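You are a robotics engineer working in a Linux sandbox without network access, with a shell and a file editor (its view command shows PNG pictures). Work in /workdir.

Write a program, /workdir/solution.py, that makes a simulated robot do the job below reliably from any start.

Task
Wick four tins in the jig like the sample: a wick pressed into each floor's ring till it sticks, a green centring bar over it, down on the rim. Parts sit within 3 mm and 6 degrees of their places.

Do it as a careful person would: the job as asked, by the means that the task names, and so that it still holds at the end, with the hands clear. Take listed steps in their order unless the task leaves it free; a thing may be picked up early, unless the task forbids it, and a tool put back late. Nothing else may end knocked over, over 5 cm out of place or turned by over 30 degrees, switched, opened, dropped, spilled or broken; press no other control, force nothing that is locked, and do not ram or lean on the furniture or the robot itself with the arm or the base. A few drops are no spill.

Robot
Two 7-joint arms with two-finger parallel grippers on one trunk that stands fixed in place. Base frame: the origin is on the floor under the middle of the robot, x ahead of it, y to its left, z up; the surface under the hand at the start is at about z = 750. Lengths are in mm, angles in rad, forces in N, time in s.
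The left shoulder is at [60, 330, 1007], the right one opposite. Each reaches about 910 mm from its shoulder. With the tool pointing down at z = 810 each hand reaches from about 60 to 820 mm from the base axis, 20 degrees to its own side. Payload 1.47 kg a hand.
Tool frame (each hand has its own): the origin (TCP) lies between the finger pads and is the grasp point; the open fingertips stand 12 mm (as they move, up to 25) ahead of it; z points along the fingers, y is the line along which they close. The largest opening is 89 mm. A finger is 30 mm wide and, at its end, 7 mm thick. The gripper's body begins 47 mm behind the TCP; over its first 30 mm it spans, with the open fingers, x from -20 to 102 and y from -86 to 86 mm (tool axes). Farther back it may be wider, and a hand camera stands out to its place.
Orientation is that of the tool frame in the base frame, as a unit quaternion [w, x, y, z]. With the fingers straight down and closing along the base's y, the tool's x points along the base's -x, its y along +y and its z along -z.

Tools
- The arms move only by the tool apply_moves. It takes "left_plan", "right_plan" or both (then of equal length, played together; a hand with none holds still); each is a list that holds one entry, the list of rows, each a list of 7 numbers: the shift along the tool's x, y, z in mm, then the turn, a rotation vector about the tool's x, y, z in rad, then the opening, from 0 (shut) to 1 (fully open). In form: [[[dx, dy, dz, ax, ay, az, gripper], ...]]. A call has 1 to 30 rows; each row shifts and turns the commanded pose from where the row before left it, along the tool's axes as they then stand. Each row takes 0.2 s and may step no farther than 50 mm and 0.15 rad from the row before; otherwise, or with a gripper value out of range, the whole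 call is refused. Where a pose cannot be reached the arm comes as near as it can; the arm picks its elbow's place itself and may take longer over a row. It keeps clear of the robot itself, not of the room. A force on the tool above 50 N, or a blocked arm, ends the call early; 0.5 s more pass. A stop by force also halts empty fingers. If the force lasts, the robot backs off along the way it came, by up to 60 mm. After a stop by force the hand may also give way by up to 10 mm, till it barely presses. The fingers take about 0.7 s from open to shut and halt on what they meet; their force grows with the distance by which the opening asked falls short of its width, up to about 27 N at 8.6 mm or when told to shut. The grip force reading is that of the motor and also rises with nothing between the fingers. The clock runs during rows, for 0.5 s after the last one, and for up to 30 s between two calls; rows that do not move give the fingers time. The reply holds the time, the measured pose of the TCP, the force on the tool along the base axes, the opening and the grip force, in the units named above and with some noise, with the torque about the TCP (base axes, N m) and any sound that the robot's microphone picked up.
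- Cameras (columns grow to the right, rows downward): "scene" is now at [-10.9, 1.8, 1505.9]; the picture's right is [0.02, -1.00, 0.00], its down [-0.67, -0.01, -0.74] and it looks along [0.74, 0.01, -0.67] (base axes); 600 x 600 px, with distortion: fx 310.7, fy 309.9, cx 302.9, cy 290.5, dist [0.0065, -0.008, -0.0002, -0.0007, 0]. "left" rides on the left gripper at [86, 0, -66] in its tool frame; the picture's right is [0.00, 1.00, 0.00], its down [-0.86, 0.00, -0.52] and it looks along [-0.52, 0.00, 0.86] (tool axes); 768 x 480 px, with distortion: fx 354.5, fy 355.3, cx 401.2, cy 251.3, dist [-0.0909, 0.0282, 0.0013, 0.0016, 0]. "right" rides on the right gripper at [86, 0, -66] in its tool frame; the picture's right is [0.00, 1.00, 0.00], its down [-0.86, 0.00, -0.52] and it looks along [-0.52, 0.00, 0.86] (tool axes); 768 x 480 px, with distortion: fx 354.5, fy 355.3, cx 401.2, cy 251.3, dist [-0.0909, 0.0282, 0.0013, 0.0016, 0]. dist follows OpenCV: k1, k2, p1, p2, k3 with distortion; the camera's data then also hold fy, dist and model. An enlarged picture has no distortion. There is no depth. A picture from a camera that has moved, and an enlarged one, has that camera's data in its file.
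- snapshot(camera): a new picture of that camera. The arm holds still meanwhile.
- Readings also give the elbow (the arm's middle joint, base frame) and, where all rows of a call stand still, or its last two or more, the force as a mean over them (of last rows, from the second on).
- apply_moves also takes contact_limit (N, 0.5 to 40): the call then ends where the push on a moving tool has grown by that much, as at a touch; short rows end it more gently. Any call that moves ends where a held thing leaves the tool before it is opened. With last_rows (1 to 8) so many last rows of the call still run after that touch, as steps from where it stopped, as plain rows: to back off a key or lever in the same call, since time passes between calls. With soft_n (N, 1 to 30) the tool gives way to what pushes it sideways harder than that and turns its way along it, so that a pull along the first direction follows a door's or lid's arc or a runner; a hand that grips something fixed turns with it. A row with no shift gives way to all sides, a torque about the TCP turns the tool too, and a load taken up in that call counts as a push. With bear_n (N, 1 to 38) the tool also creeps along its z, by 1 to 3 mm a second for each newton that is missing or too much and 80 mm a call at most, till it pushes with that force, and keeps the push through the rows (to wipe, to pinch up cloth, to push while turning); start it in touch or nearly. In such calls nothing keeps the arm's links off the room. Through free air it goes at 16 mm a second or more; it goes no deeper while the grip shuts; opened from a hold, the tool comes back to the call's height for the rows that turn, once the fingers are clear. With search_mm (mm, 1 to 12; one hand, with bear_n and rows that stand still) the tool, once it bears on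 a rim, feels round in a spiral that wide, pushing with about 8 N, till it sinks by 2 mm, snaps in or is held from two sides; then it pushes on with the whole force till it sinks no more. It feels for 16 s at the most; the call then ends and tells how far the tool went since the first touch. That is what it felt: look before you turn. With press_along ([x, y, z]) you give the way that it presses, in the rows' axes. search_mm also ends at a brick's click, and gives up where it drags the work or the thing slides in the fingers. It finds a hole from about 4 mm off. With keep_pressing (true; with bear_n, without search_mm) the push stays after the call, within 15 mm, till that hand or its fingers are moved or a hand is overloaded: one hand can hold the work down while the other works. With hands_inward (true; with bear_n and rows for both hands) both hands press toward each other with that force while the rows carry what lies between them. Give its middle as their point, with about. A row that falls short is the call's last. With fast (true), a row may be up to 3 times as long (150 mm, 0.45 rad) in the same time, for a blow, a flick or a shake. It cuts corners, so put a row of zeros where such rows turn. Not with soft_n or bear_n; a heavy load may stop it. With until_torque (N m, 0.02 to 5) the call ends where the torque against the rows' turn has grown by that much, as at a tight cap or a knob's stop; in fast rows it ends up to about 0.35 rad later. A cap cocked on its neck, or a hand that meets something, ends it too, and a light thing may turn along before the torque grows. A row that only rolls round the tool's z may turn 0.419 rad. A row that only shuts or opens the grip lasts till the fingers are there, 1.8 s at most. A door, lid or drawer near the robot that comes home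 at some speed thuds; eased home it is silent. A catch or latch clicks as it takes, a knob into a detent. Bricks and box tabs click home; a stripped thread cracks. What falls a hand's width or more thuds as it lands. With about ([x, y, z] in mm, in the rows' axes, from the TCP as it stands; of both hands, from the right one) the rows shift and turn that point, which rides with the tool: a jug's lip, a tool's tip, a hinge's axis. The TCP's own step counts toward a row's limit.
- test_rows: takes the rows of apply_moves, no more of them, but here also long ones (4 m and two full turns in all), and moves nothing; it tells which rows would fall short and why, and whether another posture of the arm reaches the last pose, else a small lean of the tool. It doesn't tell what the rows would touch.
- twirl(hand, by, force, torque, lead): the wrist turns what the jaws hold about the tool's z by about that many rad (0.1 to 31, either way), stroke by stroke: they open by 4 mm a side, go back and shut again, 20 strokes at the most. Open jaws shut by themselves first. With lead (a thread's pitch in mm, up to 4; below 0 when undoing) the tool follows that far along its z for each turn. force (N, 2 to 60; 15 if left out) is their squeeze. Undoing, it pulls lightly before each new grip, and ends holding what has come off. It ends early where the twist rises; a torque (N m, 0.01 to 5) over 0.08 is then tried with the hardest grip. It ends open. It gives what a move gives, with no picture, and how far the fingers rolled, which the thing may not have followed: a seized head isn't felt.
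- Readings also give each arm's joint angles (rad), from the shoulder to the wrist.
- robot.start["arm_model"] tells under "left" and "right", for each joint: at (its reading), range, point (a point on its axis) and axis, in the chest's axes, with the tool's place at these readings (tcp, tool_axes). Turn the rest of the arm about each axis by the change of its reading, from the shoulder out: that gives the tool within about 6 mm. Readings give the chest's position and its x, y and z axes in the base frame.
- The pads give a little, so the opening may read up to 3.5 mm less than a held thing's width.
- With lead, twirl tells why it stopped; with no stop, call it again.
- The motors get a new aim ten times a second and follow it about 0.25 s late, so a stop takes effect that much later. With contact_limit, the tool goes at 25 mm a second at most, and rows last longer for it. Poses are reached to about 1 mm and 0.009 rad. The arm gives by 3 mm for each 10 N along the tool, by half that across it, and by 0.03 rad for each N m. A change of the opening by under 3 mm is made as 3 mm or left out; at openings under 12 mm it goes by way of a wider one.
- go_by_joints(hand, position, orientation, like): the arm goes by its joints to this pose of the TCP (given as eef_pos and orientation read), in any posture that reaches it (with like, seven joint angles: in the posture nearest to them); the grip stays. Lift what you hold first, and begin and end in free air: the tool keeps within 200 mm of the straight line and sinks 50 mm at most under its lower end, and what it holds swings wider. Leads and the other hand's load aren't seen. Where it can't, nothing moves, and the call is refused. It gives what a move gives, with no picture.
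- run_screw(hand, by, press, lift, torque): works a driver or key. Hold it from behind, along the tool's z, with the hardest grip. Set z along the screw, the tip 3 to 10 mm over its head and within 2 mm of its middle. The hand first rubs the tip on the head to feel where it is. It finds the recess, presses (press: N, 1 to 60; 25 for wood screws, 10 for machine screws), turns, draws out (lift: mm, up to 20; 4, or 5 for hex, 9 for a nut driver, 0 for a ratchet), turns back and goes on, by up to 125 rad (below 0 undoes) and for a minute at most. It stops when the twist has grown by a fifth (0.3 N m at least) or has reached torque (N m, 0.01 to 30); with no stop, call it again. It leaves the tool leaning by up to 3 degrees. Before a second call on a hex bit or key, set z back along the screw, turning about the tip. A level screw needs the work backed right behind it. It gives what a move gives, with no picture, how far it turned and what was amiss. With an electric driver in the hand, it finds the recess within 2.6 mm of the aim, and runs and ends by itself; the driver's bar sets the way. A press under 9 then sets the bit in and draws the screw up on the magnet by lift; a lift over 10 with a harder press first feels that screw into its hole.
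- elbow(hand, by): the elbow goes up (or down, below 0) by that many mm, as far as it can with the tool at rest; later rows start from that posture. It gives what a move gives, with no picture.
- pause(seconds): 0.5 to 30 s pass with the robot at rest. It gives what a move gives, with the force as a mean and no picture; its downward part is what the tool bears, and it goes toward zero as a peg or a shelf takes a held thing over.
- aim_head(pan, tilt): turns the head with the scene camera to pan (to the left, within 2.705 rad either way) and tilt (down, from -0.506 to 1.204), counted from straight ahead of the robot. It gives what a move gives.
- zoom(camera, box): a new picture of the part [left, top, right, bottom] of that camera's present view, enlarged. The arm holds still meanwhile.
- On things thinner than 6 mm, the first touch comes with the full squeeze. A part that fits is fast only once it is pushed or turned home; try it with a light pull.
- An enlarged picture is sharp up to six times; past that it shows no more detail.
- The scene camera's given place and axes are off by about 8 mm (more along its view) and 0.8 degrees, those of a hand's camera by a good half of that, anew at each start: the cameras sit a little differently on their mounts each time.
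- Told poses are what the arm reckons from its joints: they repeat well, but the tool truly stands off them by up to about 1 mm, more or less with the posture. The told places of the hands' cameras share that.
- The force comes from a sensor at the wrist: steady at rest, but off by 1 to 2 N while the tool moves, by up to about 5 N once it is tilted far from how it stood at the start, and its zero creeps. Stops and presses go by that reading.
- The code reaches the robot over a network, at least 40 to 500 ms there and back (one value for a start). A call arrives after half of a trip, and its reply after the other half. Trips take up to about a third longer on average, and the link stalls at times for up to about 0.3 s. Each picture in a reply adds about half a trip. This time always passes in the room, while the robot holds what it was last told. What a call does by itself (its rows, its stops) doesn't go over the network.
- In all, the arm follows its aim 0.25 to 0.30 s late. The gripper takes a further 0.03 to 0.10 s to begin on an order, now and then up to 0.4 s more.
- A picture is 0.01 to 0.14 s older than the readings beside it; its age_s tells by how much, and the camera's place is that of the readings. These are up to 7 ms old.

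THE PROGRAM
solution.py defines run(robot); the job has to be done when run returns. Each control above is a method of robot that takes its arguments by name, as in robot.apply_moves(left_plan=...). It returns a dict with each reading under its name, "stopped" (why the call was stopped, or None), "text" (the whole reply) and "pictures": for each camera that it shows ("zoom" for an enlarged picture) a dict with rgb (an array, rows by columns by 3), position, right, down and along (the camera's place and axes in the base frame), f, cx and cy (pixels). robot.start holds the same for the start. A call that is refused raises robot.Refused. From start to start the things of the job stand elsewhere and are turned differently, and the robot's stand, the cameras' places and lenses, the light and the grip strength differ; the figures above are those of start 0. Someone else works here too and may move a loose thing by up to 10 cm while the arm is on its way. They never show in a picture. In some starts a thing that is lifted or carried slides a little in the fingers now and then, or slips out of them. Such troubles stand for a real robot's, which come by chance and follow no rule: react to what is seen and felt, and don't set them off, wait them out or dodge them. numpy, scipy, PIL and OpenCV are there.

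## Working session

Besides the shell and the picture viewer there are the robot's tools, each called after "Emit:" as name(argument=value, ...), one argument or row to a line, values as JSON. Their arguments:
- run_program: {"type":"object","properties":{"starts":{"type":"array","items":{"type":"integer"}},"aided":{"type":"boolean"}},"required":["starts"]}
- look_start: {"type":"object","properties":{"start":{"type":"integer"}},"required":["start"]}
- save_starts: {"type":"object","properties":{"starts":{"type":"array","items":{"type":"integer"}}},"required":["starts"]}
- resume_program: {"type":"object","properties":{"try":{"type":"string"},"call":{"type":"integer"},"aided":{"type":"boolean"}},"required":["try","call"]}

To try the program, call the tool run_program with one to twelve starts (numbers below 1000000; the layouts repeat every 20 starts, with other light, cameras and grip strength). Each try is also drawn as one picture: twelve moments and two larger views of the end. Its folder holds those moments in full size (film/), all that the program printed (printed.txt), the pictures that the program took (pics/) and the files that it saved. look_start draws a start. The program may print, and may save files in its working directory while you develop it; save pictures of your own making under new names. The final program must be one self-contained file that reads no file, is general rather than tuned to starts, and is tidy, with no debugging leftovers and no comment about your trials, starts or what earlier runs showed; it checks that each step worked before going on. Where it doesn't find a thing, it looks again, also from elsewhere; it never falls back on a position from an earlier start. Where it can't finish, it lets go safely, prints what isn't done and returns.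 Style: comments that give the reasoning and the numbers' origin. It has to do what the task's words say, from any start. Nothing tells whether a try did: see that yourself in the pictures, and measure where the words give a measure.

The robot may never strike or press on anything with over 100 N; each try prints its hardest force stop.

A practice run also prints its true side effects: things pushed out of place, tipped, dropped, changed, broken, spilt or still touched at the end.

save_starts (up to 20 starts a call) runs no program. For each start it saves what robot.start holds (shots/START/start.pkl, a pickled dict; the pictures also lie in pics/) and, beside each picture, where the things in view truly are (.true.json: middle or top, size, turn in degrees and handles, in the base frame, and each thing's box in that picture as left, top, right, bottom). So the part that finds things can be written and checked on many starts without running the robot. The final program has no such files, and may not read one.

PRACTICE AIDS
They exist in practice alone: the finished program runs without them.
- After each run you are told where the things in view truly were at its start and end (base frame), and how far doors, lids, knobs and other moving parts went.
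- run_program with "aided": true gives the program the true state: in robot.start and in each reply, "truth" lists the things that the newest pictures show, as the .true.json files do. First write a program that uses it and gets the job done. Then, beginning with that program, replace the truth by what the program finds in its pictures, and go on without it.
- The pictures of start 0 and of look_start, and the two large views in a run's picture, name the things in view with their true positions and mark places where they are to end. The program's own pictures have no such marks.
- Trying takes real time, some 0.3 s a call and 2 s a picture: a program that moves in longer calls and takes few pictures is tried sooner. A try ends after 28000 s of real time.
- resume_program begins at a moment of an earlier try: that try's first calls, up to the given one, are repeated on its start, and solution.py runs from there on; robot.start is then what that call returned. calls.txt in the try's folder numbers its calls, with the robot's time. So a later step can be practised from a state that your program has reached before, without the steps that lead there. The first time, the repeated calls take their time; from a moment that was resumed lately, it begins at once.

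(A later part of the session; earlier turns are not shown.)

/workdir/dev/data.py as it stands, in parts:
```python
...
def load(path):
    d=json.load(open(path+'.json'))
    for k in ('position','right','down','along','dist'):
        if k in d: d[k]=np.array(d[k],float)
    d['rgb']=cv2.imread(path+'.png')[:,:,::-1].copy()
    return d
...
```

Emit:
run_program(
  starts=[59],
  aided=true,
)

```text
start 59: the program ran to its end; ended at 596 s after 329 calls; force stops 0; side effects: none; picture: runs/024_start59/film.png
truly, at the start (base frame, mm): wicking jig middle [515.0, 140.0, 761.0], turned -90.0 degrees; candle tin middle [331.0, 216.0, 771.0], turned -157.0 degrees; tabbed wick middle [523.0, -27.0, 796.0], turned -89.0 degrees; centring bar middle [369.0, 104.0, 758.0], turned 113.0 degrees; candle tin middle [489.0, 405.0, 771.0], turned -144.0 degrees; tabbed wick middle [524.0, -65.0, 796.0], turned -89.0 degrees; centring bar middle [365.0, -165.0, 758.0], turned 75.0 degrees; candle tin middle [482.0, 306.0, 771.0], turned -73.0 degrees; tabbed wick middle [524.0, -103.0, 796.0], turned -89.0 degrees; centring bar middle [427.0, -119.0, 758.0], turned 73.0 degrees; candle tin middle [393.0, 401.0, 771.0], turned 89.0 degrees; tabbed wick middle [525.0, -141.0, 796.0], turned -89.0 degrees; centring bar middle [404.0, -32.0, 758.0], turned 156.0 degrees; wick plate middle [521.0, -84.0, 754.0], turned -89.0 degrees; sample board middle [735.0, 157.0, 793.0], turned -94.0 degrees; spray button middle [825.0, 206.0, 854.0], slid to -0.0 (shut 0.0, open 4.0)
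truly, at the end (base frame, mm): wicking jig middle [515.0, 140.0, 761.0], turned -90.0 degrees; candle tin middle [325.0, 215.0, 771.0], turned -154.0 degrees; tabbed wick middle [489.0, 404.0, 791.0], turned -54.0 degrees; centring bar middle [369.0, 104.0, 758.0], turned 113.0 degrees; candle tin middle [489.0, 404.0, 771.0], turned -143.0 degrees; centring bar middle [365.0, -165.0, 758.0], turned 75.0 degrees; candle tin middle [476.0, 305.0, 771.0], turned -71.0 degrees; tabbed wick middle [391.0, 398.0, 791.0], turned -17.0 degrees; centring bar middle [427.0, -119.0, 758.0], turned 73.0 degrees; candle tin middle [391.0, 397.0, 771.0], turned 93.0 degrees; tabbed wick middle [325.0, 214.0, 791.0], turned -52.0 degrees; centring bar middle [404.0, -32.0, 758.0], turned 156.0 degrees; wick plate middle [521.0, -84.0, 754.0], turned -89.0 degrees; sample board middle [735.0, 157.0, 793.0], turned -94.0 degrees
truly, parts that move: spray button slides from 0 (shut) to 4 (open) mm: -0 at the start, -0 to -0 on the way, -0 at the end
tab [-0.73 -0.12 61.4 ] [ 0.  0. -1.]
1.3/0.3 o0.5 t4 z-5.6 - | 1.1/0.3 o0.6 t4 z-5.8 - | 2.3/0.2 o0.3 t4 z-5.7 - | 1.0/0.2 o0.7 t4 z-6.1 - | 2.2/0.6 o0.5 t6 z-5.8 - | 1.2/0.2 o0.8 t4 z-5.9 - | 3.6/0.5 o0.3 t6 z-6.2 - | 1.0/0.3 o0.8 t4 z-5.9 - | 2.3/0.2 o0.3 t4 z-6.2 - | 1.0/0.3 o0.4 t4 z-5.7 -
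tab [-0.98  0.34 61.6 ] [-0.002  0.    -1.   ]
1.0/0.4 o0.3 t2 z-5.4 S | 1.4/0.2 o0.6 t1 z-5.4 S | 2.5/0.4 o0.7 t3 z-5.5 S | 1.3/0.1 o0.8 t2 z-5.5 S | 2.5/0.4 o0.4 t3 z-5.4 S | 1.1/0.1 o0.5 t4 z-5.5 S | 3.8/1.1 o0.8 t3 z-5.3 S | 1.1/0.4 o0.9 t5 z-5.5 - | 2.4/0.3 o0.5 t5 z-5.7 - | 1.1/0.2 o0.3 t5 z-5.8 -
tab [-9.90e-01  3.00e-02  6.15e+01] [ 0.     0.002 -1.   ]
1.2/0.1 o0.5 t3 z-5.3 S | 1.1/0.4 o0.6 t2 z-5.5 S | 2.5/0.5 o0.6 t2 z-5.4 S | 1.1/0.2 o0.6 t6 z-5.6 - | 2.5/0.5 o0.5 t6 z-5.6 - | 1.0/0.2 o0.4 t6 z-6.2 - | 4.0/0.5 o0.5 t6 z-6.2 - | 1.0/0.1 o0.3 t6 z-5.9 - | 2.3/0.3 o0.4 t8 z-6.5 - | 1.0/0.2 o0.2 t6 z-6.2 -
tab [ 0.1   0.09 61.6 ] [ 0.002 -0.    -1.   ]
1.2/0.4 o0.8 t2 z-5.4 S | 1.1/0.3 o0.5 t8 z-5.3 S | 2.5/0.2 o0.6 t4 z-5.7 - | 1.2/0.4 o1.1 t4 z-6.1 - | 2.4/0.3 o0.3 t4 z-6.3 - | 1.0/0.4 o0.5 t4 z-6.2 - | 3.7/0.3 o1.2 t4 z-6.3 - | 1.0/0.3 o0.7 t4 z-6.2 - | 2.4/0.4 o0.9 t4 z-6.3 - | 1.2/0.3 o0.5 t4 z-6.6 -
```

```bash
cd /workdir; ls; ls dev runs; wc -l dev/*.py; cat dev/a_motion.py
```

```text
dev
pics
runs
shots
solution.py
start0
dev:
a_base.py
a_job.py
a_motion.py
b_vision.py
data.py
e1.py
h.py
layouts.py
lib0.py
sheet.py
t1.py
t2.py
util.py

runs:
002_start1
003_start19
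004_start19
005_start19
006_start19
007_start19
008_start19
009_start19
010_start19
011_start19
012_start19
013_start19
014_start19
015_start39
015_start59
016_start10
016_start59
017_start59
018_start59
019_start59
020_start59
021_start59
022_start59
023_start59
024_start59
  127 dev/a_base.py
  128 dev/a_job.py
   95 dev/a_motion.py
  104 dev/b_vision.py
   31 dev/data.py
   37 dev/e1.py
    8 dev/h.py
   20 dev/layouts.py
   91 dev/lib0.py
    7 dev/sheet.py
   26 dev/t1.py
   19 dev/t2.py
   26 dev/util.py
  719 total
import json, time
import numpy as np, cv2
from scipy.spatial.transform import Rotation
UP = np.array([0., 0., 1.])
def rot(v): return Rotation.from_rotvec(v).as_matrix()
def rotvec(R): return Rotation.from_matrix(R).as_rotvec()
def wrap(a, period=2*np.pi): return (a + period/2) % period - period/2
def heading(a): return np.array([np.cos(a), np.sin(a), 0.])
def at(p, z): return np.array([p[0], p[1], z], float)
def attitude(yaw, lean=0.): return rot(yaw*UP) @ np.diag([-1., 1., -1.]) @ rot([0, -lean, 0])
def yaw_lean(R):
    yaw = np.arctan2(-R[0, 1], R[1, 1])
    return yaw, np.arctan2(R[:, 2] @ heading(yaw), -R[2, 2])

class Arm:
    def __init__(self, robot, side):
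        self.robot, self.side = robot, side
        self.sign = 1 if side == 'left' else -1
        self.shoulder = np.array([60., 330.*self.sign, 0.])
        self.grip = 1.
        self.calls = 0
        self.read(robot.start)
        self.aim, self.aim_R, self.trust = self.p, self.R, 1
    def read(self, reply):
        self.reply = reply
        w, x, y, z = reply[self.side + '_orientation']
        self.p = np.array(reply[self.side + '_eef_pos'], float)
        self.R = Rotation.from_quat([x, y, z, w]).as_matrix()
        self.opening = reply[self.side + '_opening']
        self.force = np.array(reply.get(self.side + '_mean force', reply[self.side + '_force']))
        self.joints = reply[self.side + '_joint angles']
    def azimuth(self, p): return np.arctan2(p[1] - self.shoulder[1], p[0] - self.shoulder[0])
    def radius(self, p): return np.hypot(*(p - self.shoulder)[:2])
    def yaw_for(self, p, turn): return self.azimuth(p) + self.sign*turn
    def turn_of(self, p, yaw): return (self.sign*(yaw - self.azimuth(p))) % (2*np.pi)
    def rows(self, poses):
        out, (p0, R0) = [], (self.aim, self.aim_R)
        for p, R in poses:
            out.append([*map(float, R0.T @ (p - p0)), *map(float, rotvec(R0.T @ R)), float(self.grip)])
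            p0, R0 = p, R
        return out
    def play(self, poses, **options):
        for i in range(0, len(poses), 30):
            part, start = poses[i:i + 30], self.aim
            self.read(self.robot.apply_moves(**{self.side + '_plan': [self.rows(part)]}, **options))
            stopped, text = self.reply['stopped'], self.reply['text']
            extra = [l for l in text.split('\n') if not l.startswith(('t:', 'left_', 'right_', 'chest', 'head', 'left joints', 'right joints'))]
            LOG(f"  {self.side[0]} t={self.reply['t']} n={len(part)} aim={np.round(part[-1][0],1)} got={self.p} F={self.force} op={self.opening} J={self.joints} {options} {stopped} {extra}")
            if not stopped and 'out of reach' in text:
                stopped = 'out of reach'
            if stopped and 'line' in stopped:
                way = part[-1][0] - start
                way /= max(np.linalg.norm(way), 1e-9)
                self.aim, self.trust = start + way*((self.p - start) @ way), 1
            elif stopped:
                self.aim, self.aim_R, self.trust = self.p, self.R, 2
            elif 'bear_n' in options:
                self.aim, self.trust = at(self.aim, self.p[2]), 0
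            else:
                self.aim, self.aim_R = part[-1]
                if np.linalg.norm(self.aim - start) > 2:
                    self.trust = min(self.trust + 1, 6)
                    self.aim = self.aim + (self.p - self.aim)/self.trust
            if stopped:
                return stopped
        return None
    def line(self, p, R=None, step=40., rest=0, **options):
        R = self.aim_R if R is None else R
        turn = rotvec(self.aim_R.T @ R)
        n = int(np.ceil(max(np.linalg.norm(p - self.aim)/step, np.linalg.norm(turn)/.14, 1)))
        poses = [(self.aim + (p - self.aim)*k/n, self.aim_R @ rot(turn*k/n)) for k in range(1, n + 1)]
        return self.play(poses + poses[-1:]*rest, **options)
    def arc(self, p, yaw, lean, step=40.):
        yaw0, lean0 = yaw_lean(self.aim_R)
        felt = self.joints[6] + np.pi
        turn0 = felt + wrap(self.turn_of(self.aim, yaw0) - felt)
        a = np.array([self.radius(self.aim), self.azimuth(self.aim), self.aim[2], turn0, lean0])
        b = np.array([self.radius(p), self.azimuth(p), p[2], self.turn_of(p, yaw), lean])
        d = b - a
        length = np.linalg.norm([d[0], d[1]*max(a[0], b[0]), d[2]])
        n = int(np.ceil(max(length/step, np.hypot(d[1] + self.sign*d[3], d[4])/.13, 1)))
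        return [(at(self.shoulder + r*heading(az), z), attitude(az + self.sign*turn, tilt))
                for r, az, z, turn, tilt in (a + d*k/n for k in range(1, n + 1))]
    def swing(self, p, yaw, lean=0., step=40.):
        return self.play(self.arc(p, yaw, lean, step))
    def jaws(self, opening):
        self.grip = opening
        return self.play([(self.aim, self.aim_R)])
    def lean_for(self, p, turn):
        for lean in np.arange(0, .75, .05):
            if self.radius(p) < 700 + 282*np.sin(lean)*np.cos(turn) - 134*(1 - np.cos(lean)):
                return lean
        return None
_log = open('log.txt', 'w')
def LOG(s): _log.write(s + '\n'); _log.flush()
```

```bash
cd /workdir; cat dev/b_vision.py
```

```text
from scipy.optimize import least_squares
from scipy.signal import fftconvolve
from scipy import ndimage
LIGHT, WARM, LIME = np.eye(3)
def unit(v): return v/np.linalg.norm(v, axis=-1, keepdims=True)
def fingertip(opening): return np.interp(opening, [0, 18, 58, 75, 89], [24.5, 25.4, 21.5, 17.5, 12.5])
def finger_boxes(opening):
    tip, w = fingertip(opening), opening/2
    boxes = [((-15, w, tip - 22), (15, w + 7.5, tip)), ((-15, w, tip - 48), (15, w + 15, tip - 20)), ((-20, w - 4, -60), (20, w + 32, tip - 42))]
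    return [np.array([[x, s*y, z] for x in (a[0], b[0]) for y in (a[1], b[1]) for z in (a[2], b[2])]) for a, b in boxes for s in (1, -1)]

class View:
    def __init__(self, picture, p, R, opening, fix):
        self.p, self.R, self.opening = p, R, opening
        self.told = picture
        self.rgb = picture['rgb']
        r, g, b = np.log(cv2.GaussianBlur(picture['rgb'].astype(np.float32), (0, 0), .7) + 12).transpose(2, 0, 1)
        self.colour = np.dstack([(r + g + b)/3, r - b, 2*g - r - b])
        self.correct(fix)
        clear = np.ones(self.rgb.shape[:2], np.uint8)
        margin = 1. if np.any(fix) else 5.
        for box in finger_boxes(opening):
            grown = box + margin*np.sign(box - box.mean(0))
            cv2.fillConvexPoly(clear, cv2.convexHull(np.clip(self.project(p + grown @ R.T, False), -1e4, 1e4).astype(np.int32)), 0)
        clear[[0, 1, -2, -1]] = clear[:, [0, 1, -2, -1]] = 0
        self.clear = clear
    def correct(self, fix):
        t = self.told
        self.origin = np.asarray(t['position']) + self.R @ fix[:3]
        self.axes = np.array([t['right'], t['down'], t['along']]) @ rot(self.R @ fix[3:]).T
    def project(self, P, distort=True):
        t = self.told
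        q = (P - self.origin) @ self.axes.T
        x, y = q[..., 0]/np.maximum(q[..., 2], 1.), q[..., 1]/np.maximum(q[..., 2], 1.)
        if distort and t.get('dist') is not None:
            k1, k2, p1, p2, k3 = t['dist']
            r2 = np.minimum(x*x + y*y, 2.5)
            k = 1 + r2*(k1 + r2*(k2 + r2*k3))
            x, y = x*k + 2*p1*x*y + p2*(r2 + 2*x*x), y*k + p1*(r2 + 2*y*y) + 2*p2*x*y
        return np.stack([t['f']*x + t['cx'], t.get('fy', t['f'])*y + t['cy']], -1)
    def sample(self, P):
        uv = self.project(P).astype(np.float32)
        return cv2.remap(self.colour, uv, None, cv2.INTER_LINEAR, borderMode=cv2.BORDER_REPLICATE), cv2.remap(self.clear, uv, None, cv2.INTER_NEAREST) > 0
    def pixel_size(self, P):
        return np.mean((P - self.origin) @ self.axes[2])/self.told['f']

def across(axis):
    a = unit(np.cross(axis, [1., 0, 0] if abs(axis[0]) < .8 else [0, 1., 0]))
    return a, np.cross(axis, a)
def circle(centre, radius, cue, axis=UP, n=60):
    a, b = across(axis)
    angle = np.arange(n)[:, None]*2*np.pi/n
    out = np.cos(angle)*a + np.sin(angle)*b
    return centre + radius*out, out, np.cross(axis, out), np.tile(cue, (n, 1))
def join(*parts): return [np.concatenate(p) for p in zip(*parts)]

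def find_edges(view, outline, reach):
    P, out, along, cue = outline
    uv = view.project(P)
    tangent = unit(view.project(P + .1*along) - uv)
    normal = np.stack([tangent[:, 1], -tangent[:, 0]], 1)
    normal *= np.sign(np.sum(normal*(view.project(P + .1*out) - uv), 1, keepdims=True))
    size = view.pixel_size(P)
    n = int(max(reach/size, 2)) + 3
    offsets = np.arange(-2*n, 2*n + 1)/2
    spots = (uv[:, None] + offsets[:, None]*normal[:, None]).astype(np.float32)
    profile = sum(cv2.remap(view.colour, (spots + k*tangent[:, None]).astype(np.float32), None, cv2.INTER_LINEAR, borderMode=cv2.BORDER_REPLICATE) for k in (-1.5, 0, 1.5))/3
    clear = cv2.remap(view.clear, spots, None, cv2.INTER_NEAREST) > 0
    rise = ndimage.gaussian_filter1d(np.einsum('ijk,ik->ij', profile, cue), 1.6, axis=1, order=1)*2
    rise = rise*ndimage.minimum_filter1d(clear, 5, axis=1)
    peak = np.zeros_like(rise)
    peak[:, 4:-4] = (rise*(rise >= ndimage.maximum_filter1d(rise, 3, axis=1)))[:, 4:-4]
    best = np.clip(np.argmax(peak*(1 - .5*(offsets/n)**2), 1), 1, len(offsets) - 2)
    i = np.arange(len(P))
    a, b, c = rise[i, best - 1], rise[i, best], rise[i, best + 1]
    shift = offsets[best] + np.clip(.25*(a - c)/np.minimum(a - 2*b + c, -1e-9), -.5, .5)
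    seen = clear[:, 2*n]
    weight = np.clip(peak[i, best]/.04 - .25, 0, 1)*seen
    return uv + shift[:, None]*normal, normal*size, weight, seen

def fit(views, model, guess, spread, reaches=(4., 2., 1.)):
    guess, spread = np.asarray(guess, float), np.asarray(spread, float)
    x = guess
    for reach in reaches:
        found = [find_edges(v, model(x, v), reach) for v in views]
        def gaps(x):
            return np.concatenate([np.sum((v.project(model(x, v)[0]) - uv)*normal, 1) for v, (uv, normal, _, _) in zip(views, found)])
        weight, seen = (np.concatenate([f[k] for f in found]) for k in (2, 3))
        scale = max(reach/5, .15)
        for k in range(6):
            gap = gaps(x)
            J = np.stack([(gaps(x + d) - gap)*1e3 for d in np.diag(spread*1e-3)], 1)
            w = weight/(1 + (gap/(scale*max(3 - k, 1)))**2)/(4*scale)**2
            cov = np.linalg.inv(J.T @ (J*w[:, None]) + np.eye(len(x)))
            x = x - spread*(cov @ (J.T @ (w*gap) + (x - guess)/spread))
    gap = gaps(x)
    tolerance = max(.35, 1.2*np.mean([np.linalg.norm(f[1][0]) for f in found]))
    support = np.sum(weight*(np.abs(gap) < tolerance))/max(seen.sum(), .4*len(seen))
    fit.info = dict(gap=gap, weight=weight, found=found, sd=spread*np.sqrt(np.diag(cov)))
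    return x, support
def keep(outline, mask): return [a[mask] for a in outline]
def side(centre, out, along, half, cue, n):
    s = np.linspace(-half, half, n)[:, None]
    return centre + s*along, np.tile(out, (n, 1)), np.tile(along, (n, 1)), np.tile(cue, (n, 1))
```

```bash
cd /workdir; cat dev/a_job.py; cat dev/e1.py
```

```text
def project(pic,P):
    P=np.atleast_2d(P)-pic['position']
    x=P@pic['right']/(P@pic['along']); y=P@pic['down']/(P@pic['along'])
    if pic.get('dist') is not None:
        k1,k2,p1,p2,k3=pic['dist']; r2=x*x+y*y; k=1+k1*r2+k2*r2**2+k3*r2**3
        x,y=x*k+2*p1*x*y+p2*(r2+2*x*x), y*k+p1*(r2+2*y*y)+2*p2*x*y
    return np.stack([pic['f']*x+pic['cx'],pic.get('fy',pic['f'])*y+pic['cy']],1)
class Aided:
    def __init__(s,robot):
        s.r=robot; s.L=Arm(robot,'left'); s.Rt=Arm(robot,'right'); s.meta=open('meta.jsonl','w')
        s.truth=robot.start['truth']; s.cam={}
        for a in (s.L,s.Rt):
            p=robot.start['pictures'][a.side]
            s.cam[a.side]={k:v for k,v in p.items() if k!='rgb'}
            for k in ('right','down','along'): s.cam[a.side][k]=a.R.T@p[k]
            s.cam[a.side]['position']=a.R.T@(p['position']-a.p)
    def note(s,tag,a,r):
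        s.truth=r['truth']
        s.meta.write(json.dumps(dict(tag=tag,t=a.reply['t'],side=a.side,p=a.reply[a.side+'_eef_pos'],q=a.reply[a.side+'_orientation'],opening=a.opening,truth=r['truth']))+'\n'); s.meta.flush()
        LOG('PIC '+tag+(' '+str(list(r))+r['text'] if tag=='survey' else ''))
    def snap(s,tag,a):
        r=s.r.snapshot(camera=a.side); s.note(tag,a,r); return r
    def zoom(s,tag,a,P,half):
        u,v=project(s.cam[a.side],a.R.T@(P-a.p))[0]
        u=np.clip(u,half*1.6,768-half*1.6); v=np.clip(v,half,480-half)
        r=s.r.zoom(camera=a.side,box=[int(u-half*1.6),int(v-half),int(u+half*1.6),int(v+half)]); s.note(tag,a,r); return r
    def near(s,name,p,truth=None):
        l=[t for t in (truth or s.truth) if t['name']==name]
        if not l: return None
        return min(l,key=lambda t:np.hypot(t['centre'][0]-p[0],t['centre'][1]-p[1]))
    def tr(s,name,p,a=None):
        t=s.near(name,p,a.reply['truth'] if a else None); return (t['centre'],t['yaw'],t['tilt']) if t else None
    def find(s,a,name,p,z,pose):
        for k in range(3):
            yaw,lean=pose(p)
            a.swing(at(p,max(z,a.aim[2]))-attitude(yaw,lean)[:,2]*0,yaw,lean); a.line(at(p,z))
            s.snap(name+' hover',a); t=s.near(name,p); q=np.array(t['centre'])
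            d=np.hypot(*(q-p)[:2]); p=q
            if d<8: return t
            print('moved',name,round(d))
        return t
    def run(s):
        L,Rt,r=s.L,s.Rt,s.r
        T=s.truth; jig=[t for t in T if t['name']=='wicking jig'][0]
        tins,wicks,bars=[[np.array(t['centre']) for t in T if t['name']==n] for n in('candle tin','tabbed wick','centring bar')]
        park=np.array([230,-560,1080.]); Rt.swing(park,Rt.yaw_for(park,.7))
        for k,(rad,az) in enumerate([(380,.6),(600,.45),(640,-.15),(380,-.25),(650,-.7),(450,-.95)]):
            p=at(L.shoulder+rad*heading(az),1080); L.swing(p,L.yaw_for(p,.5),-.2); s.snap('survey',L)
        J=np.array(jig['centre']); jy=wrap(np.radians(jig['yaw']),np.pi/2)
        for turn,z,lean in[(.7,900,0),(2.2,880,0),(3.14,900,.4),(4.2,880,0),(3.14,860,0),(1.4,930,-.3)]:
            p=at(J,z); L.swing(p,L.yaw_for(p,turn),lean); s.snap('calib',L)
        pockets=[J+rot(jy*UP)@[i*47.5,j*47.5,0] for i in(1,-1) for j in(1,-1)]
        pockets.sort(key=lambda p:-L.radius(p))
        # tins
        for P in pockets:
            tins.sort(key=lambda t:np.linalg.norm(t-J)); p=tins.pop(0)
            def pose(p):
                o=[q for q in tins]
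                def clear(turn):
                    y=attitude(L.yaw_for(p,turn))[:,1]
                    c=min([np.linalg.norm((p+k*50*y-q)[:2])-29 for q in o for k in(1,-1)]+[35])
                    return c-3*abs(turn-.8)
                return L.yaw_for(p,max(np.arange(.6,3.8,.2),key=clear)),0
            L.jaws(1.)
            t=s.find(L,'candle tin',p,860,pose); p=np.array(t['centre'])
            st=L.line(at(p,796),step=20,contact_limit=6); s.snap('tin grasp',L)
            if st or np.linalg.norm(s.near('candle tin',p)['centre']-p)>3: print('tin late move',st,s.tr('candle tin',p),p); return
            L.jaws(0.); z=796+62
            st=L.line(at(p,z),step=25) or L.swing(at(P,z),L.yaw_for(P,.8),step=25) or L.line(at(P,824),step=25)
            s.snap('tin held',L); t=s.near('candle tin',P)
            if st or t['tilt']>1 or abs(t['centre'][2]+25-L.p[2])>1.2 or np.hypot(*(t['centre']-L.p)[:2])>1.5: print('TIN trouble',st,s.tr('candle tin',P),L.p,L.opening)
            if st: return s.after(L)
            L.line(at(P+L.p-t['centre'],800),step=1.5,contact_limit=4)
            L.jaws(.8); L.line(at(P,870)); s.snap('tin placed',L); LOG(f'tin {P} {s.tr("candle tin",P)}')
        # wicks
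        wicks.sort(key=L.radius)
        for P,p in zip(pockets,wicks):
            lean=L.lean_for(p,.3); turn=.3 if lean else .7
            L.grip=.25
            t=s.find(L,'tabbed wick',p,880,lambda p:(L.yaw_for(p,turn),lean)); p=np.array(t['centre'])
            s.zoom('wick hover zoom',L,at(p,790),100)
            st=L.line(at(p,820),step=20,contact_limit=5); L.jaws(0.); z0=L.p[2]
            s.zoom('wick grasp',L,at(p,765),80)
            st=st or L.line(at(p,875),step=25) or L.swing(at(P,875),L.yaw_for(P,turn),lean,step=25)
            s.zoom('wick held',L,at(L.p,L.p[2]-55),80); t=s.near('tabbed wick',P); off=t['centre']-L.p+[0,0,24]
            if st or t['tilt']>1 or np.abs(off).max()>1.6: print('WICK trouble',st,s.tr('tabbed wick',P),L.p,L.opening)
            if st or t['tilt']>4: return s.after(L)
            s.snap('wick held full',L)
            C=np.array(s.near('candle tin',P)['centre'])
            L.line(at(C,z0+16),step=20); L.line(at(C,z0+8.5),step=2,rest=3); f0=L.force
            for n in (2.5,3.5,4.5):
                L.line(L.aim,rest=7,bear_n=n,press_along=[float(v) for v in L.aim_R.T@-UP]); zp=L.p[2]; f1=L.force
                s.zoom('wick pressed',L,at(C,785),130)
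                L.line(at(L.aim,zp+4),step=2); s.zoom('wick lifted',L,at(C,785),130)
                ok=s.near('candle tin',P)['centre'][2]>784.5
                print(f'wick lean {lean:.2f} n {n} dz {zp-z0:.1f} f0 {f0} f1 {f1} ok {ok}')
                if ok: break
                L.line(at(C,zp+13),step=5); L.line(at(C,zp+1.5),step=2)
            L.line(at(L.aim,zp+1),step=1); s.zoom('wick lowered',L,at(C,785),130)
            L.jaws(.15); L.line(at(L.aim,885),step=20); s.snap('wick placed',L); LOG(f'wick {P} {s.tr("tabbed wick",P)} {s.tr("candle tin",P)}')
        # bars
        bars.sort(key=L.radius)
        for P,p in zip(pockets,bars):
            if L.radius(p)>700: print('bar far',p); continue
            def pose(p):
                y=np.radians(s.near('centring bar',p,T)['yaw'])
                return L.yaw_for(p,.5+(L.turn_of(p,y)-.5)%np.pi),0
            L.grip=.5
            L.swing(at(P+[-20,0,0],900),L.yaw_for(P,2.2),-.2); s.zoom('wick top',L,at(P,810),120)
            L.swing(at(P+[0,0,0],900),L.yaw_for(P,.7),-.2); s.zoom('wick top',L,at(P,810),120)
            W=np.array(s.near('tabbed wick',P)['centre'])
            t=s.find(L,'centring bar',p,880,pose); p=np.array(t['centre']); T=s.truth+T
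            L.line(at(p,830),attitude(pose(p)[0])); s.snap('bar hover low',L)
            st=L.line(at(p,781),step=20,contact_limit=5); L.jaws(0.); z0=L.p[2]; s.snap('bar grasp',L); op=L.opening
            st=st or L.line(at(p,880),step=25) or L.swing(at(W,880),jy+np.pi/2,step=25)
            s.snap('bar held',L); t=s.near('centring bar',P); off=t['centre']-L.p+[0,0,23]
            if st or t['tilt']>1 or np.abs(off).max()>1.6: print('BAR trouble',st,s.tr('centring bar',P),L.p,L.opening)
            if st or t['tilt']>4: return s.after(L)
            L.line(at(W,z0+84),step=5,contact_limit=3); s.zoom('bar threaded',L,at(W,835),100)
            st=L.line(at(W,z0+58),step=4,contact_limit=3); st=st or L.line(at(W,z0+44),step=1,contact_limit=3)
            print(f'bar op {op} dz {L.p[2]-z0:.1f} F {L.force}',s.tr('centring bar',P,L),s.tr('tabbed wick',P,L))
            L.jaws(.3); L.line(at(L.aim,890),step=20); s.snap('bar placed',L)
            print('   ',np.round(P[:2]),s.tr('centring bar',P),s.tr('tabbed wick',P),s.tr('candle tin',P))
        L.line(at(L.aim,950)); print('t',L.reply['t'])
    def after(s,L):
        L.line(at(L.aim,950)); s.snap('after',L)
        p=L.aim; L.swing(p,L.yaw_for(p,2.5)); s.snap('after',L); s.r.snapshot(camera='scene')
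def run(robot): Aided(robot).run()
FIX=np.array([-2.9,-1.17,-.6,.009,-.001,-.006])
def run(robot):
    s=Aided(robot); L,Rt=s.L,s.Rt
    T=s.truth
    tins,wicks,bars=[[np.array(t['centre']) for t in T if t['name']==n] for n in('candle tin','tabbed wick','centring bar')]
    park=np.array([230,-560,1080.]); Rt.swing(park,Rt.yaw_for(park,.7))
    wicks.sort(key=L.radius); tins.sort(key=lambda p:-L.radius(p))
    def lv(name,p): return s.near(name,p,L.reply['truth'])
    def live(name,p): return np.array(lv(name,p)['centre'])
    def Z(tag,P,half): return View(s.zoom(tag,L,P,half)['pictures']['zoom'],L.p,L.R,L.opening,FIX)
    def rim(C):
        x,sup=fit([Z('rim',at(C,785),140)],lambda x,v:circle(x,28.5,WARM,n=90),at(C,791.4),[5,5,.05],(4,2,1)); return x
    def tabmodel(x,v):
        o=circle(x,7.4,WARM); return keep(o,o[1]@(L.R[:,0])<.5)
    for C,p in zip(tins,wicks):
        L.grip=.25
        L.swing(at(p,915),L.yaw_for(p,.7)); s.snap('x',L); p=live('tabbed wick',p); L.line(at(p,820)); L.jaws(0.); z0=L.p[2]
        x,sup=fit([Z('tab',at(p,765),80)],tabmodel,at(p,758.9),[3,3,.05],(3,1.5,.7)); tab=L.R.T@(x-L.p); axis=L.R.T@UP
        L.line(at(p,915)); L.swing(at(C,915),L.yaw_for(C,.7),step=25); s.snap('x',L); L.line(at(C,870)); C=live('candle tin',C); L.line(at(C,835)); R=attitude(L.yaw_for(C,.7))
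        if L.opening<1: print('lost'); L.line(at(C,915)); continue
        print('tab',np.round(tab,2),np.round(axis,3))
        out=[]
        def pull():
            L.line(at(L.aim,z0+9),step=3); return live('candle tin',C)[2]>775
        for k,n in enumerate([1.2,1.2,2.5,1.2,2.5,1.2,4,1.2,2.5,1.2]):
            L.line(at(C,z0+15),R,step=5); C=rim(live('candle tin',C)); A=C-L.R@tab
            L.line(at(A,z0-3.6),step=2,rest=2)
            L.line(L.aim,rest=20,bear_n=n); f=L.force; zp=L.p[2]
            C2=rim(C); off=(L.p+L.R@tab-C2)[:2]; tilt=(L.R@axis)[:2]
            stuck=pull(); out.append(f'{f[2]:.1f}/{np.hypot(*f[:2]):.1f} o{np.hypot(*off):.1f} t{1e3*np.hypot(*tilt):.0f} z{zp-z0:.1f} {"S" if stuck else "-"}')
            for j in range(3):
                if not stuck: break
                L.line(at(L.aim,zp-.2),step=3); Rt_=R@rot([0,.06*(-1)**j,0]); L.line(L.aim+(R-Rt_)@tab,Rt_); L.line(at(A,z0+9),R,step=3)
                stuck=live('candle tin',C)[2]>775
            if stuck: out.append('still'); break
        print(' | '.join(out))
        L.line(at(C,z0-4),step=2); L.jaws(.2); L.line(at(C,915))
```

View /workdir/start0/pics/000_scene.png

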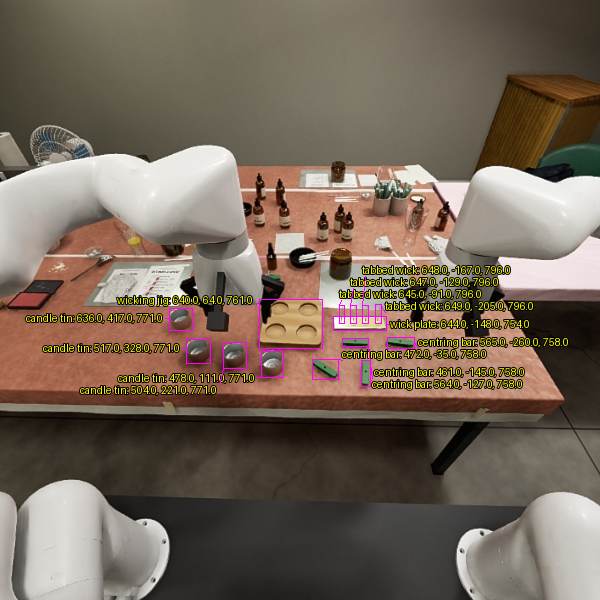

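```bash
cd /workdir; cat runs/024_start59/printed.txt; cat dev/data.py dev/h.py dev/t1.py dev/t2.py dev/layouts.py; python -c "
import json
print(json.dumps(json.load(open('shots/0/pics/000_scene.true.json')))[:3500])"; ls shots/0 shots/0/pics
```

```text
tab [-0.73 -0.12 61.4 ] [ 0.  0. -1.]
1.3/0.3 o0.5 t4 z-5.6 - | 1.1/0.3 o0.6 t4 z-5.8 - | 2.3/0.2 o0.3 t4 z-5.7 - | 1.0/0.2 o0.7 t4 z-6.1 - | 2.2/0.6 o0.5 t6 z-5.8 - | 1.2/0.2 o0.8 t4 z-5.9 - | 3.6/0.5 o0.3 t6 z-6.2 - | 1.0/0.3 o0.8 t4 z-5.9 - | 2.3/0.2 o0.3 t4 z-6.2 - | 1.0/0.3 o0.4 t4 z-5.7 -
tab [-0.98  0.34 61.6 ] [-0.002  0.    -1.   ]
1.0/0.4 o0.3 t2 z-5.4 S | 1.4/0.2 o0.6 t1 z-5.4 S | 2.5/0.4 o0.7 t3 z-5.5 S | 1.3/0.1 o0.8 t2 z-5.5 S | 2.5/0.4 o0.4 t3 z-5.4 S | 1.1/0.1 o0.5 t4 z-5.5 S | 3.8/1.1 o0.8 t3 z-5.3 S | 1.1/0.4 o0.9 t5 z-5.5 - | 2.4/0.3 o0.5 t5 z-5.7 - | 1.1/0.2 o0.3 t5 z-5.8 -
tab [-9.90e-01  3.00e-02  6.15e+01] [ 0.     0.002 -1.   ]
1.2/0.1 o0.5 t3 z-5.3 S | 1.1/0.4 o0.6 t2 z-5.5 S | 2.5/0.5 o0.6 t2 z-5.4 S | 1.1/0.2 o0.6 t6 z-5.6 - | 2.5/0.5 o0.5 t6 z-5.6 - | 1.0/0.2 o0.4 t6 z-6.2 - | 4.0/0.5 o0.5 t6 z-6.2 - | 1.0/0.1 o0.3 t6 z-5.9 - | 2.3/0.3 o0.4 t8 z-6.5 - | 1.0/0.2 o0.2 t6 z-6.2 -
tab [ 0.1   0.09 61.6 ] [ 0.002 -0.    -1.   ]
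1.2/0.4 o0.8 t2 z-5.4 S | 1.1/0.3 o0.5 t8 z-5.3 S | 2.5/0.2 o0.6 t4 z-5.7 - | 1.2/0.4 o1.1 t4 z-6.1 - | 2.4/0.3 o0.3 t4 z-6.3 - | 1.0/0.4 o0.5 t4 z-6.2 - | 3.7/0.3 o1.2 t4 z-6.3 - | 1.0/0.3 o0.7 t4 z-6.2 - | 2.4/0.4 o0.9 t4 z-6.3 - | 1.2/0.3 o0.5 t4 z-6.6 -
import json,glob,sys,numpy as np,cv2
from scipy.spatial.transform import Rotation
def load(path):
    d=json.load(open(path+'.json'))
    for k in ('position','right','down','along','dist'):
        if k in d: d[k]=np.array(d[k],float)
    d['rgb']=cv2.imread(path+'.png')[:,:,::-1].copy()
    return d
def records(run):
    fs=sorted([f[:-4] for f in glob.glob(f'/workdir/runs/{run}/pics/*.png') if not f.split('/')[-1].startswith('000') and 'scene' not in f],key=lambda f:int(f.split('/')[-1].split('_')[0]))
    ms=[json.loads(l) for l in open(f'/workdir/runs/{run}/meta.jsonl')]
    for m,f in zip(ms,fs):
        m['file']=f; w,x,y,z=m['q']; m['R']=Rotation.from_quat([x,y,z,w]).as_matrix(); m['p']=np.array(m['p'])
    return ms
def near(m,name,p):
    l=[t for t in m['truth'] if t['name']==name]
    return min(l,key=lambda t:np.hypot(t['centre'][0]-p[0],t['centre'][1]-p[1])) if l else None
def draw(view,outline=None,found=None,k=1):
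    im=np.ascontiguousarray(view.rgb[:,:,::-1]).copy()
    if k!=1: im=cv2.resize(im,None,fx=k,fy=k,interpolation=cv2.INTER_CUBIC)
    cs,_=cv2.findContours(cv2.resize(1-view.clear,None,fx=k,fy=k,interpolation=0),cv2.RETR_LIST,cv2.CHAIN_APPROX_NONE); cv2.drawContours(im,cs,-1,(255,128,0),1)
    if outline is not None:
        for u in view.project(outline[0]): cv2.circle(im,tuple(np.clip((u+.5)*k-.5,-1e4,1e4).round().astype(int)),1,(0,255,0),-1)
    if found is not None:
        for u,w in zip(found[0],found[2]):
            if w>.2: cv2.circle(im,tuple(((u+.5)*k-.5).round().astype(int)),1,(255,0,255),-1)
    return im
def sheet(ims,n,name='a',w=None):
    w=w or min(768,1728//n); h=int(w*ims[0].shape[0]/ims[0].shape[1])
    ims=[cv2.resize(i,(w,h),interpolation=cv2.INTER_AREA) for i in ims]; ims+=[ims[0]*0]*(-len(ims)%n)
    cv2.imwrite(f'/workdir/pics/{name}.png',np.vstack([np.hstack(ims[i:i+n]) for i in range(0,len(ims),n)]))
import os; os.chdir('/tmp')
exec(open('/workdir/dev/a_motion.py').read()); exec(open('/workdir/dev/b_vision.py').read()); exec(open('/workdir/dev/data.py').read())
np.set_printoptions(precision=3,suppress=True,linewidth=200)
def orthorgb(v,c,z,half,res):
    n=int(2*half*res); g=(np.arange(n)-(n-1)/2)/res
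    X,Y=np.meshgrid(c[0]-g,c[1]-g,indexing='ij')
    uv=v.project(np.dstack([X,Y,X*0+z])).astype(np.float32)
    return cv2.remap(np.ascontiguousarray(v.rgb[:,:,::-1]),uv,None,cv2.INTER_CUBIC)
exec(open('/workdir/dev/h.py').read())
ms=records('017_start59')
vs=[View(load(m['file']),m['p'],m['R'],m['opening'],np.zeros(6)) for m in ms if m['tag']=='calib']
def jig(x,v,d,full=True):
    rb,db,rm,pitch,half=d
    parts=[]
    for k in range(4):
        out,along=heading(x[3]+k*np.pi/2),heading(x[3]+(k+1)*np.pi/2)
        c=x[:3]+(out+along)*pitch/2
        P,o,a,cue=side(x[:3]+out*half,out,along,72,-LIME,24); parts.append((P,o,a,cue*((v.origin-P[0])@out<0)))
        P,o,a,cue=circle(c-db*UP,rb,LIGHT,n=48); e=v.origin-P
        parts.append((P,o,a,cue*(np.sum(e*o,1)<.7*e[:,2])[:,None]))
        P,o,a,cue=circle(c,rm,LIGHT*full,n=48); parts.append((P,o,a,cue*(np.sum(e*o,1)<.3*e[:,2])[:,None]))
    return join(*parts)
def model(x,v,full=True):
    v.correct(x[4:10]); return jig(x,v,x[10:],full)
t=time.time()
g=[515,140,772,0,0,0,0,0,0,0,30,2.5,32,95,92.5]
x,s=fit(vs,lambda x,v:model(x,v,False),g,[10,10,3,.05,5,5,5,.01,.01,.01,.01,.01,.01,.01,.01],(12,8,5,3))
print(x,s)
x,s=fit(vs,model,x,[10,10,3,.05,5,5,5,.01,.01,.01,1,1,1,1,1],(1.5,1,.7))
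print(x,s,time.time()-t); print(fit.info['sd']); I=fit.info
gap=I['gap'].reshape(len(vs),-1); w=I['weight'].reshape(len(vs),-1)
print([round(float(np.median(np.abs(g[w_>.5]))),2) for g,w_ in zip(gap,w)])
for v in vs:
    v.correct(x[4:10]); y,s=fit([v],lambda y,v:jig(y,v,x[10:]),x[:4],[2,2,2,.02],(1,.7)); print(y-x[:4],s,np.median(np.abs(fit.info['gap'][fit.info['weight']>.5])))
exec(open('/workdir/dev/h.py').read())
ms=records('017_start59'); fix=np.array([-2.9,-1.17,-.6,.009,-.001,-.006])
V=lambda m:View(load(m['file']),m['p'],m['R'],m['opening'],fix)
for i,m in enumerate(ms):
    if m['tag']=='tin grasp' or m['tag']=='wick held full':
        g=[ms[i-1],m] if m['tag']=='tin grasp' else [m,ms[i+1]]
        t=near(m,'candle tin',m['p']); c=np.array(t['centre'])+[0,0,21]
        x,s=fit([V(k) for k in g],lambda x,v:circle(x[:3],x[3],WARM,n=90),[*c,29],[5,5,5,1],(4,2,1))
        I=fit.info; print(m['tag'],x[:3]-c,x[3],round(s,2),round(np.median(np.abs(I['gap'][I['weight']>.5])),2),I['sd'])
ims=[]
for i,m in enumerate(ms):
    if m['tag']=='wick hover zoom':
        c=np.array(near(m,'tabbed wick',m['p'])['centre'])-[0,0,36.5]
        vs=[V(m),V(ms[i+1])]
        x,s=fit(vs,lambda x,v:circle(x[:3],x[3],WARM,n=60),[*c,7.5],[5,5,5,1],(3,1.5,.7))
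        I=fit.info; print(m['tag'],x[:3]-c,x[3],round(s,2),round(np.median(np.abs(I['gap'][I['weight']>.5])),2),I['sd'])
        u,w=vs[1].project(x[:3]).astype(int)
        ims.append(draw(vs[1],None,I['found'][1],3)[3*w-200:3*w+200,3*u-200:3*u+200])
sheet(ims,4,w=400)
import json,glob,numpy as np,cv2
ims=[]
for s in range(20):
    th={}
    for f in glob.glob(f'shots/{s}/pics/*.true.json'):
        for t in json.load(open(f))['things']: th[(t['name'],tuple(t.get('centre',())))]=t
    im=np.full((330,450,3),255,np.uint8); k=.4
    def px(x,y): return (int(290-y*k),int(330-(x-150)*k))
    for t in th.values():
        if 'size' not in t: continue
        c=t['centre'];sz=t['size'];a=np.radians(t['yaw']);R=np.array([[np.cos(a),-np.sin(a)],[np.sin(a),np.cos(a)]])
        col={'wicking jig':(0,100,200),'candle tin':(90,90,90),'tabbed wick':(0,0,255),'centring bar':(0,160,0),'wick plate':(0,200,200)}.get(t['name'],(200,0,200))
        if 'tin' in t['name']: cv2.circle(im,px(*c[:2]),int(29*k),col,-1)
        else:
            P=[px(*(np.array(c[:2])+R@[i*sz[0]/2,j*sz[1]/2])) for i,j in((1,1),(1,-1),(-1,-1),(-1,1))]
            cv2.polylines(im,[np.array(P)],True,col,1)
    for sy,col in((330,(255,0,0)),(-330,(255,150,0))): cv2.circle(im,px(60,sy),int(715*k),col,1)
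    cv2.putText(im,str(s),(5,20),0,.7,(0,0,0),2); cv2.rectangle(im,(0,0),(449,329),(0,0,0),1)
    ims.append(im)
cv2.imwrite('pics/a.png',np.vstack([np.hstack(ims[i:i+4]) for i in range(0,20,4)]))
{"time_s": 0.0, "things": [{"name": "wicking jig", "centre": [640.0, 64.0, 761.0], "size": [185.0, 185.0, 22.0], "yaw": 88.0, "tilt": 0, "foot_top_z": [750.0, 772.0], "box": [259, 299, 322, 348]}, {"name": "candle tin", "centre": [636.0, 417.0, 771.0], "size": [58.0, 58.0, 42.0], "yaw": 94.0, "tilt": 0, "foot_top_z": [750.0, 792.0], "box": [169, 308, 192, 330]}, {"name": "tabbed wick", "centre": [645.0, -91.0, 796.0], "size": [15.0, 15.0, 76.0], "yaw": -88.0, "tilt": 0, "foot_top_z": [758.0, 834.0], "box": [339, 305, 344, 323]}, {"name": "centring bar", "centre": [461.0, -145.0, 758.0], "size": [76.0, 18.0, 16.0], "yaw": 171.0, "tilt": 0, "foot_top_z": [750.0, 766.0], "box": [361, 360, 370, 386]}, {"name": "candle tin", "centre": [478.0, 111.0, 771.0], "size": [58.0, 58.0, 42.0], "yaw": 57.0, "tilt": 0, "foot_top_z": [750.0, 792.0], "box": [261, 351, 283, 377]}, {"name": "tabbed wick", "centre": [647.0, -129.0, 796.0], "size": [15.0, 15.0, 76.0], "yaw": -88.0, "tilt": 0, "foot_top_z": [758.0, 834.0], "box": [350, 305, 356, 323]}, {"name": "centring bar", "centre": [472.0, -35.0, 758.0], "size": [76.0, 18.0, 16.0], "yaw": -126.0, "tilt": 0, "foot_top_z": [750.0, 766.0], "box": [312, 359, 338, 379]}, {"name": "candle tin", "centre": [517.0, 328.0, 771.0], "size": [58.0, 58.0, 42.0], "yaw": 172.0, "tilt": 0, "foot_top_z": [750.0, 792.0], "box": [186, 339, 210, 363]}, {"name": "tabbed wick", "centre": [648.0, -167.0, 796.0], "size": [15.0, 15.0, 76.0], "yaw": -88.0, "tilt": 0, "foot_top_z": [758.0, 834.0], "box": [362, 305, 368, 323]}, {"name": "centring bar", "centre": [564.0, -127.0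, 758.0], "size": [76.0, 18.0, 16.0], "yaw": 89.0, "tilt": 0, "foot_top_z": [750.0, 766.0], "box": [342, 338, 368, 346]}, {"name": "candle tin", "centre": [504.0, 221.0, 771.0], "size": [58.0, 58.0, 42.0], "yaw": -168.0, "tilt": 0, "foot_top_z": [750.0, 792.0], "box": [223, 342, 246, 368]}, {"name": "tabbed wick", "centre": [649.0, -205.0, 796.0], "size": [15.0, 15.0, 76.0], "yaw": -88.0, "tilt": 0, "foot_top_z": [758.0, 834.0], "box": [375, 304, 381, 323]}, {"name": "centring bar", "centre": [565.0, -260.0, 758.0], "size": [76.0, 18.0, 16.0], "yaw": 82.0, "tilt": 0, "foot_top_z": [750.0, 766.0], "box": [387, 337, 414, 348]}, {"name": "wick plate", "centre": [644.0, -148.0, 754.0], "size": [160.0, 50.0, 8.0], "yaw": -88.0, "tilt": 0, "foot_top_z": [750.0, 758.0], "box": [333, 316, 386, 330]}]}
shots/0:
pics
start.pkl

shots/0/pics:
000_left.json
000_left.png
000_left.true.json
000_right.json
000_right.png
000_right.true.json
000_scene.json
000_scene.png
000_scene.true.json
```

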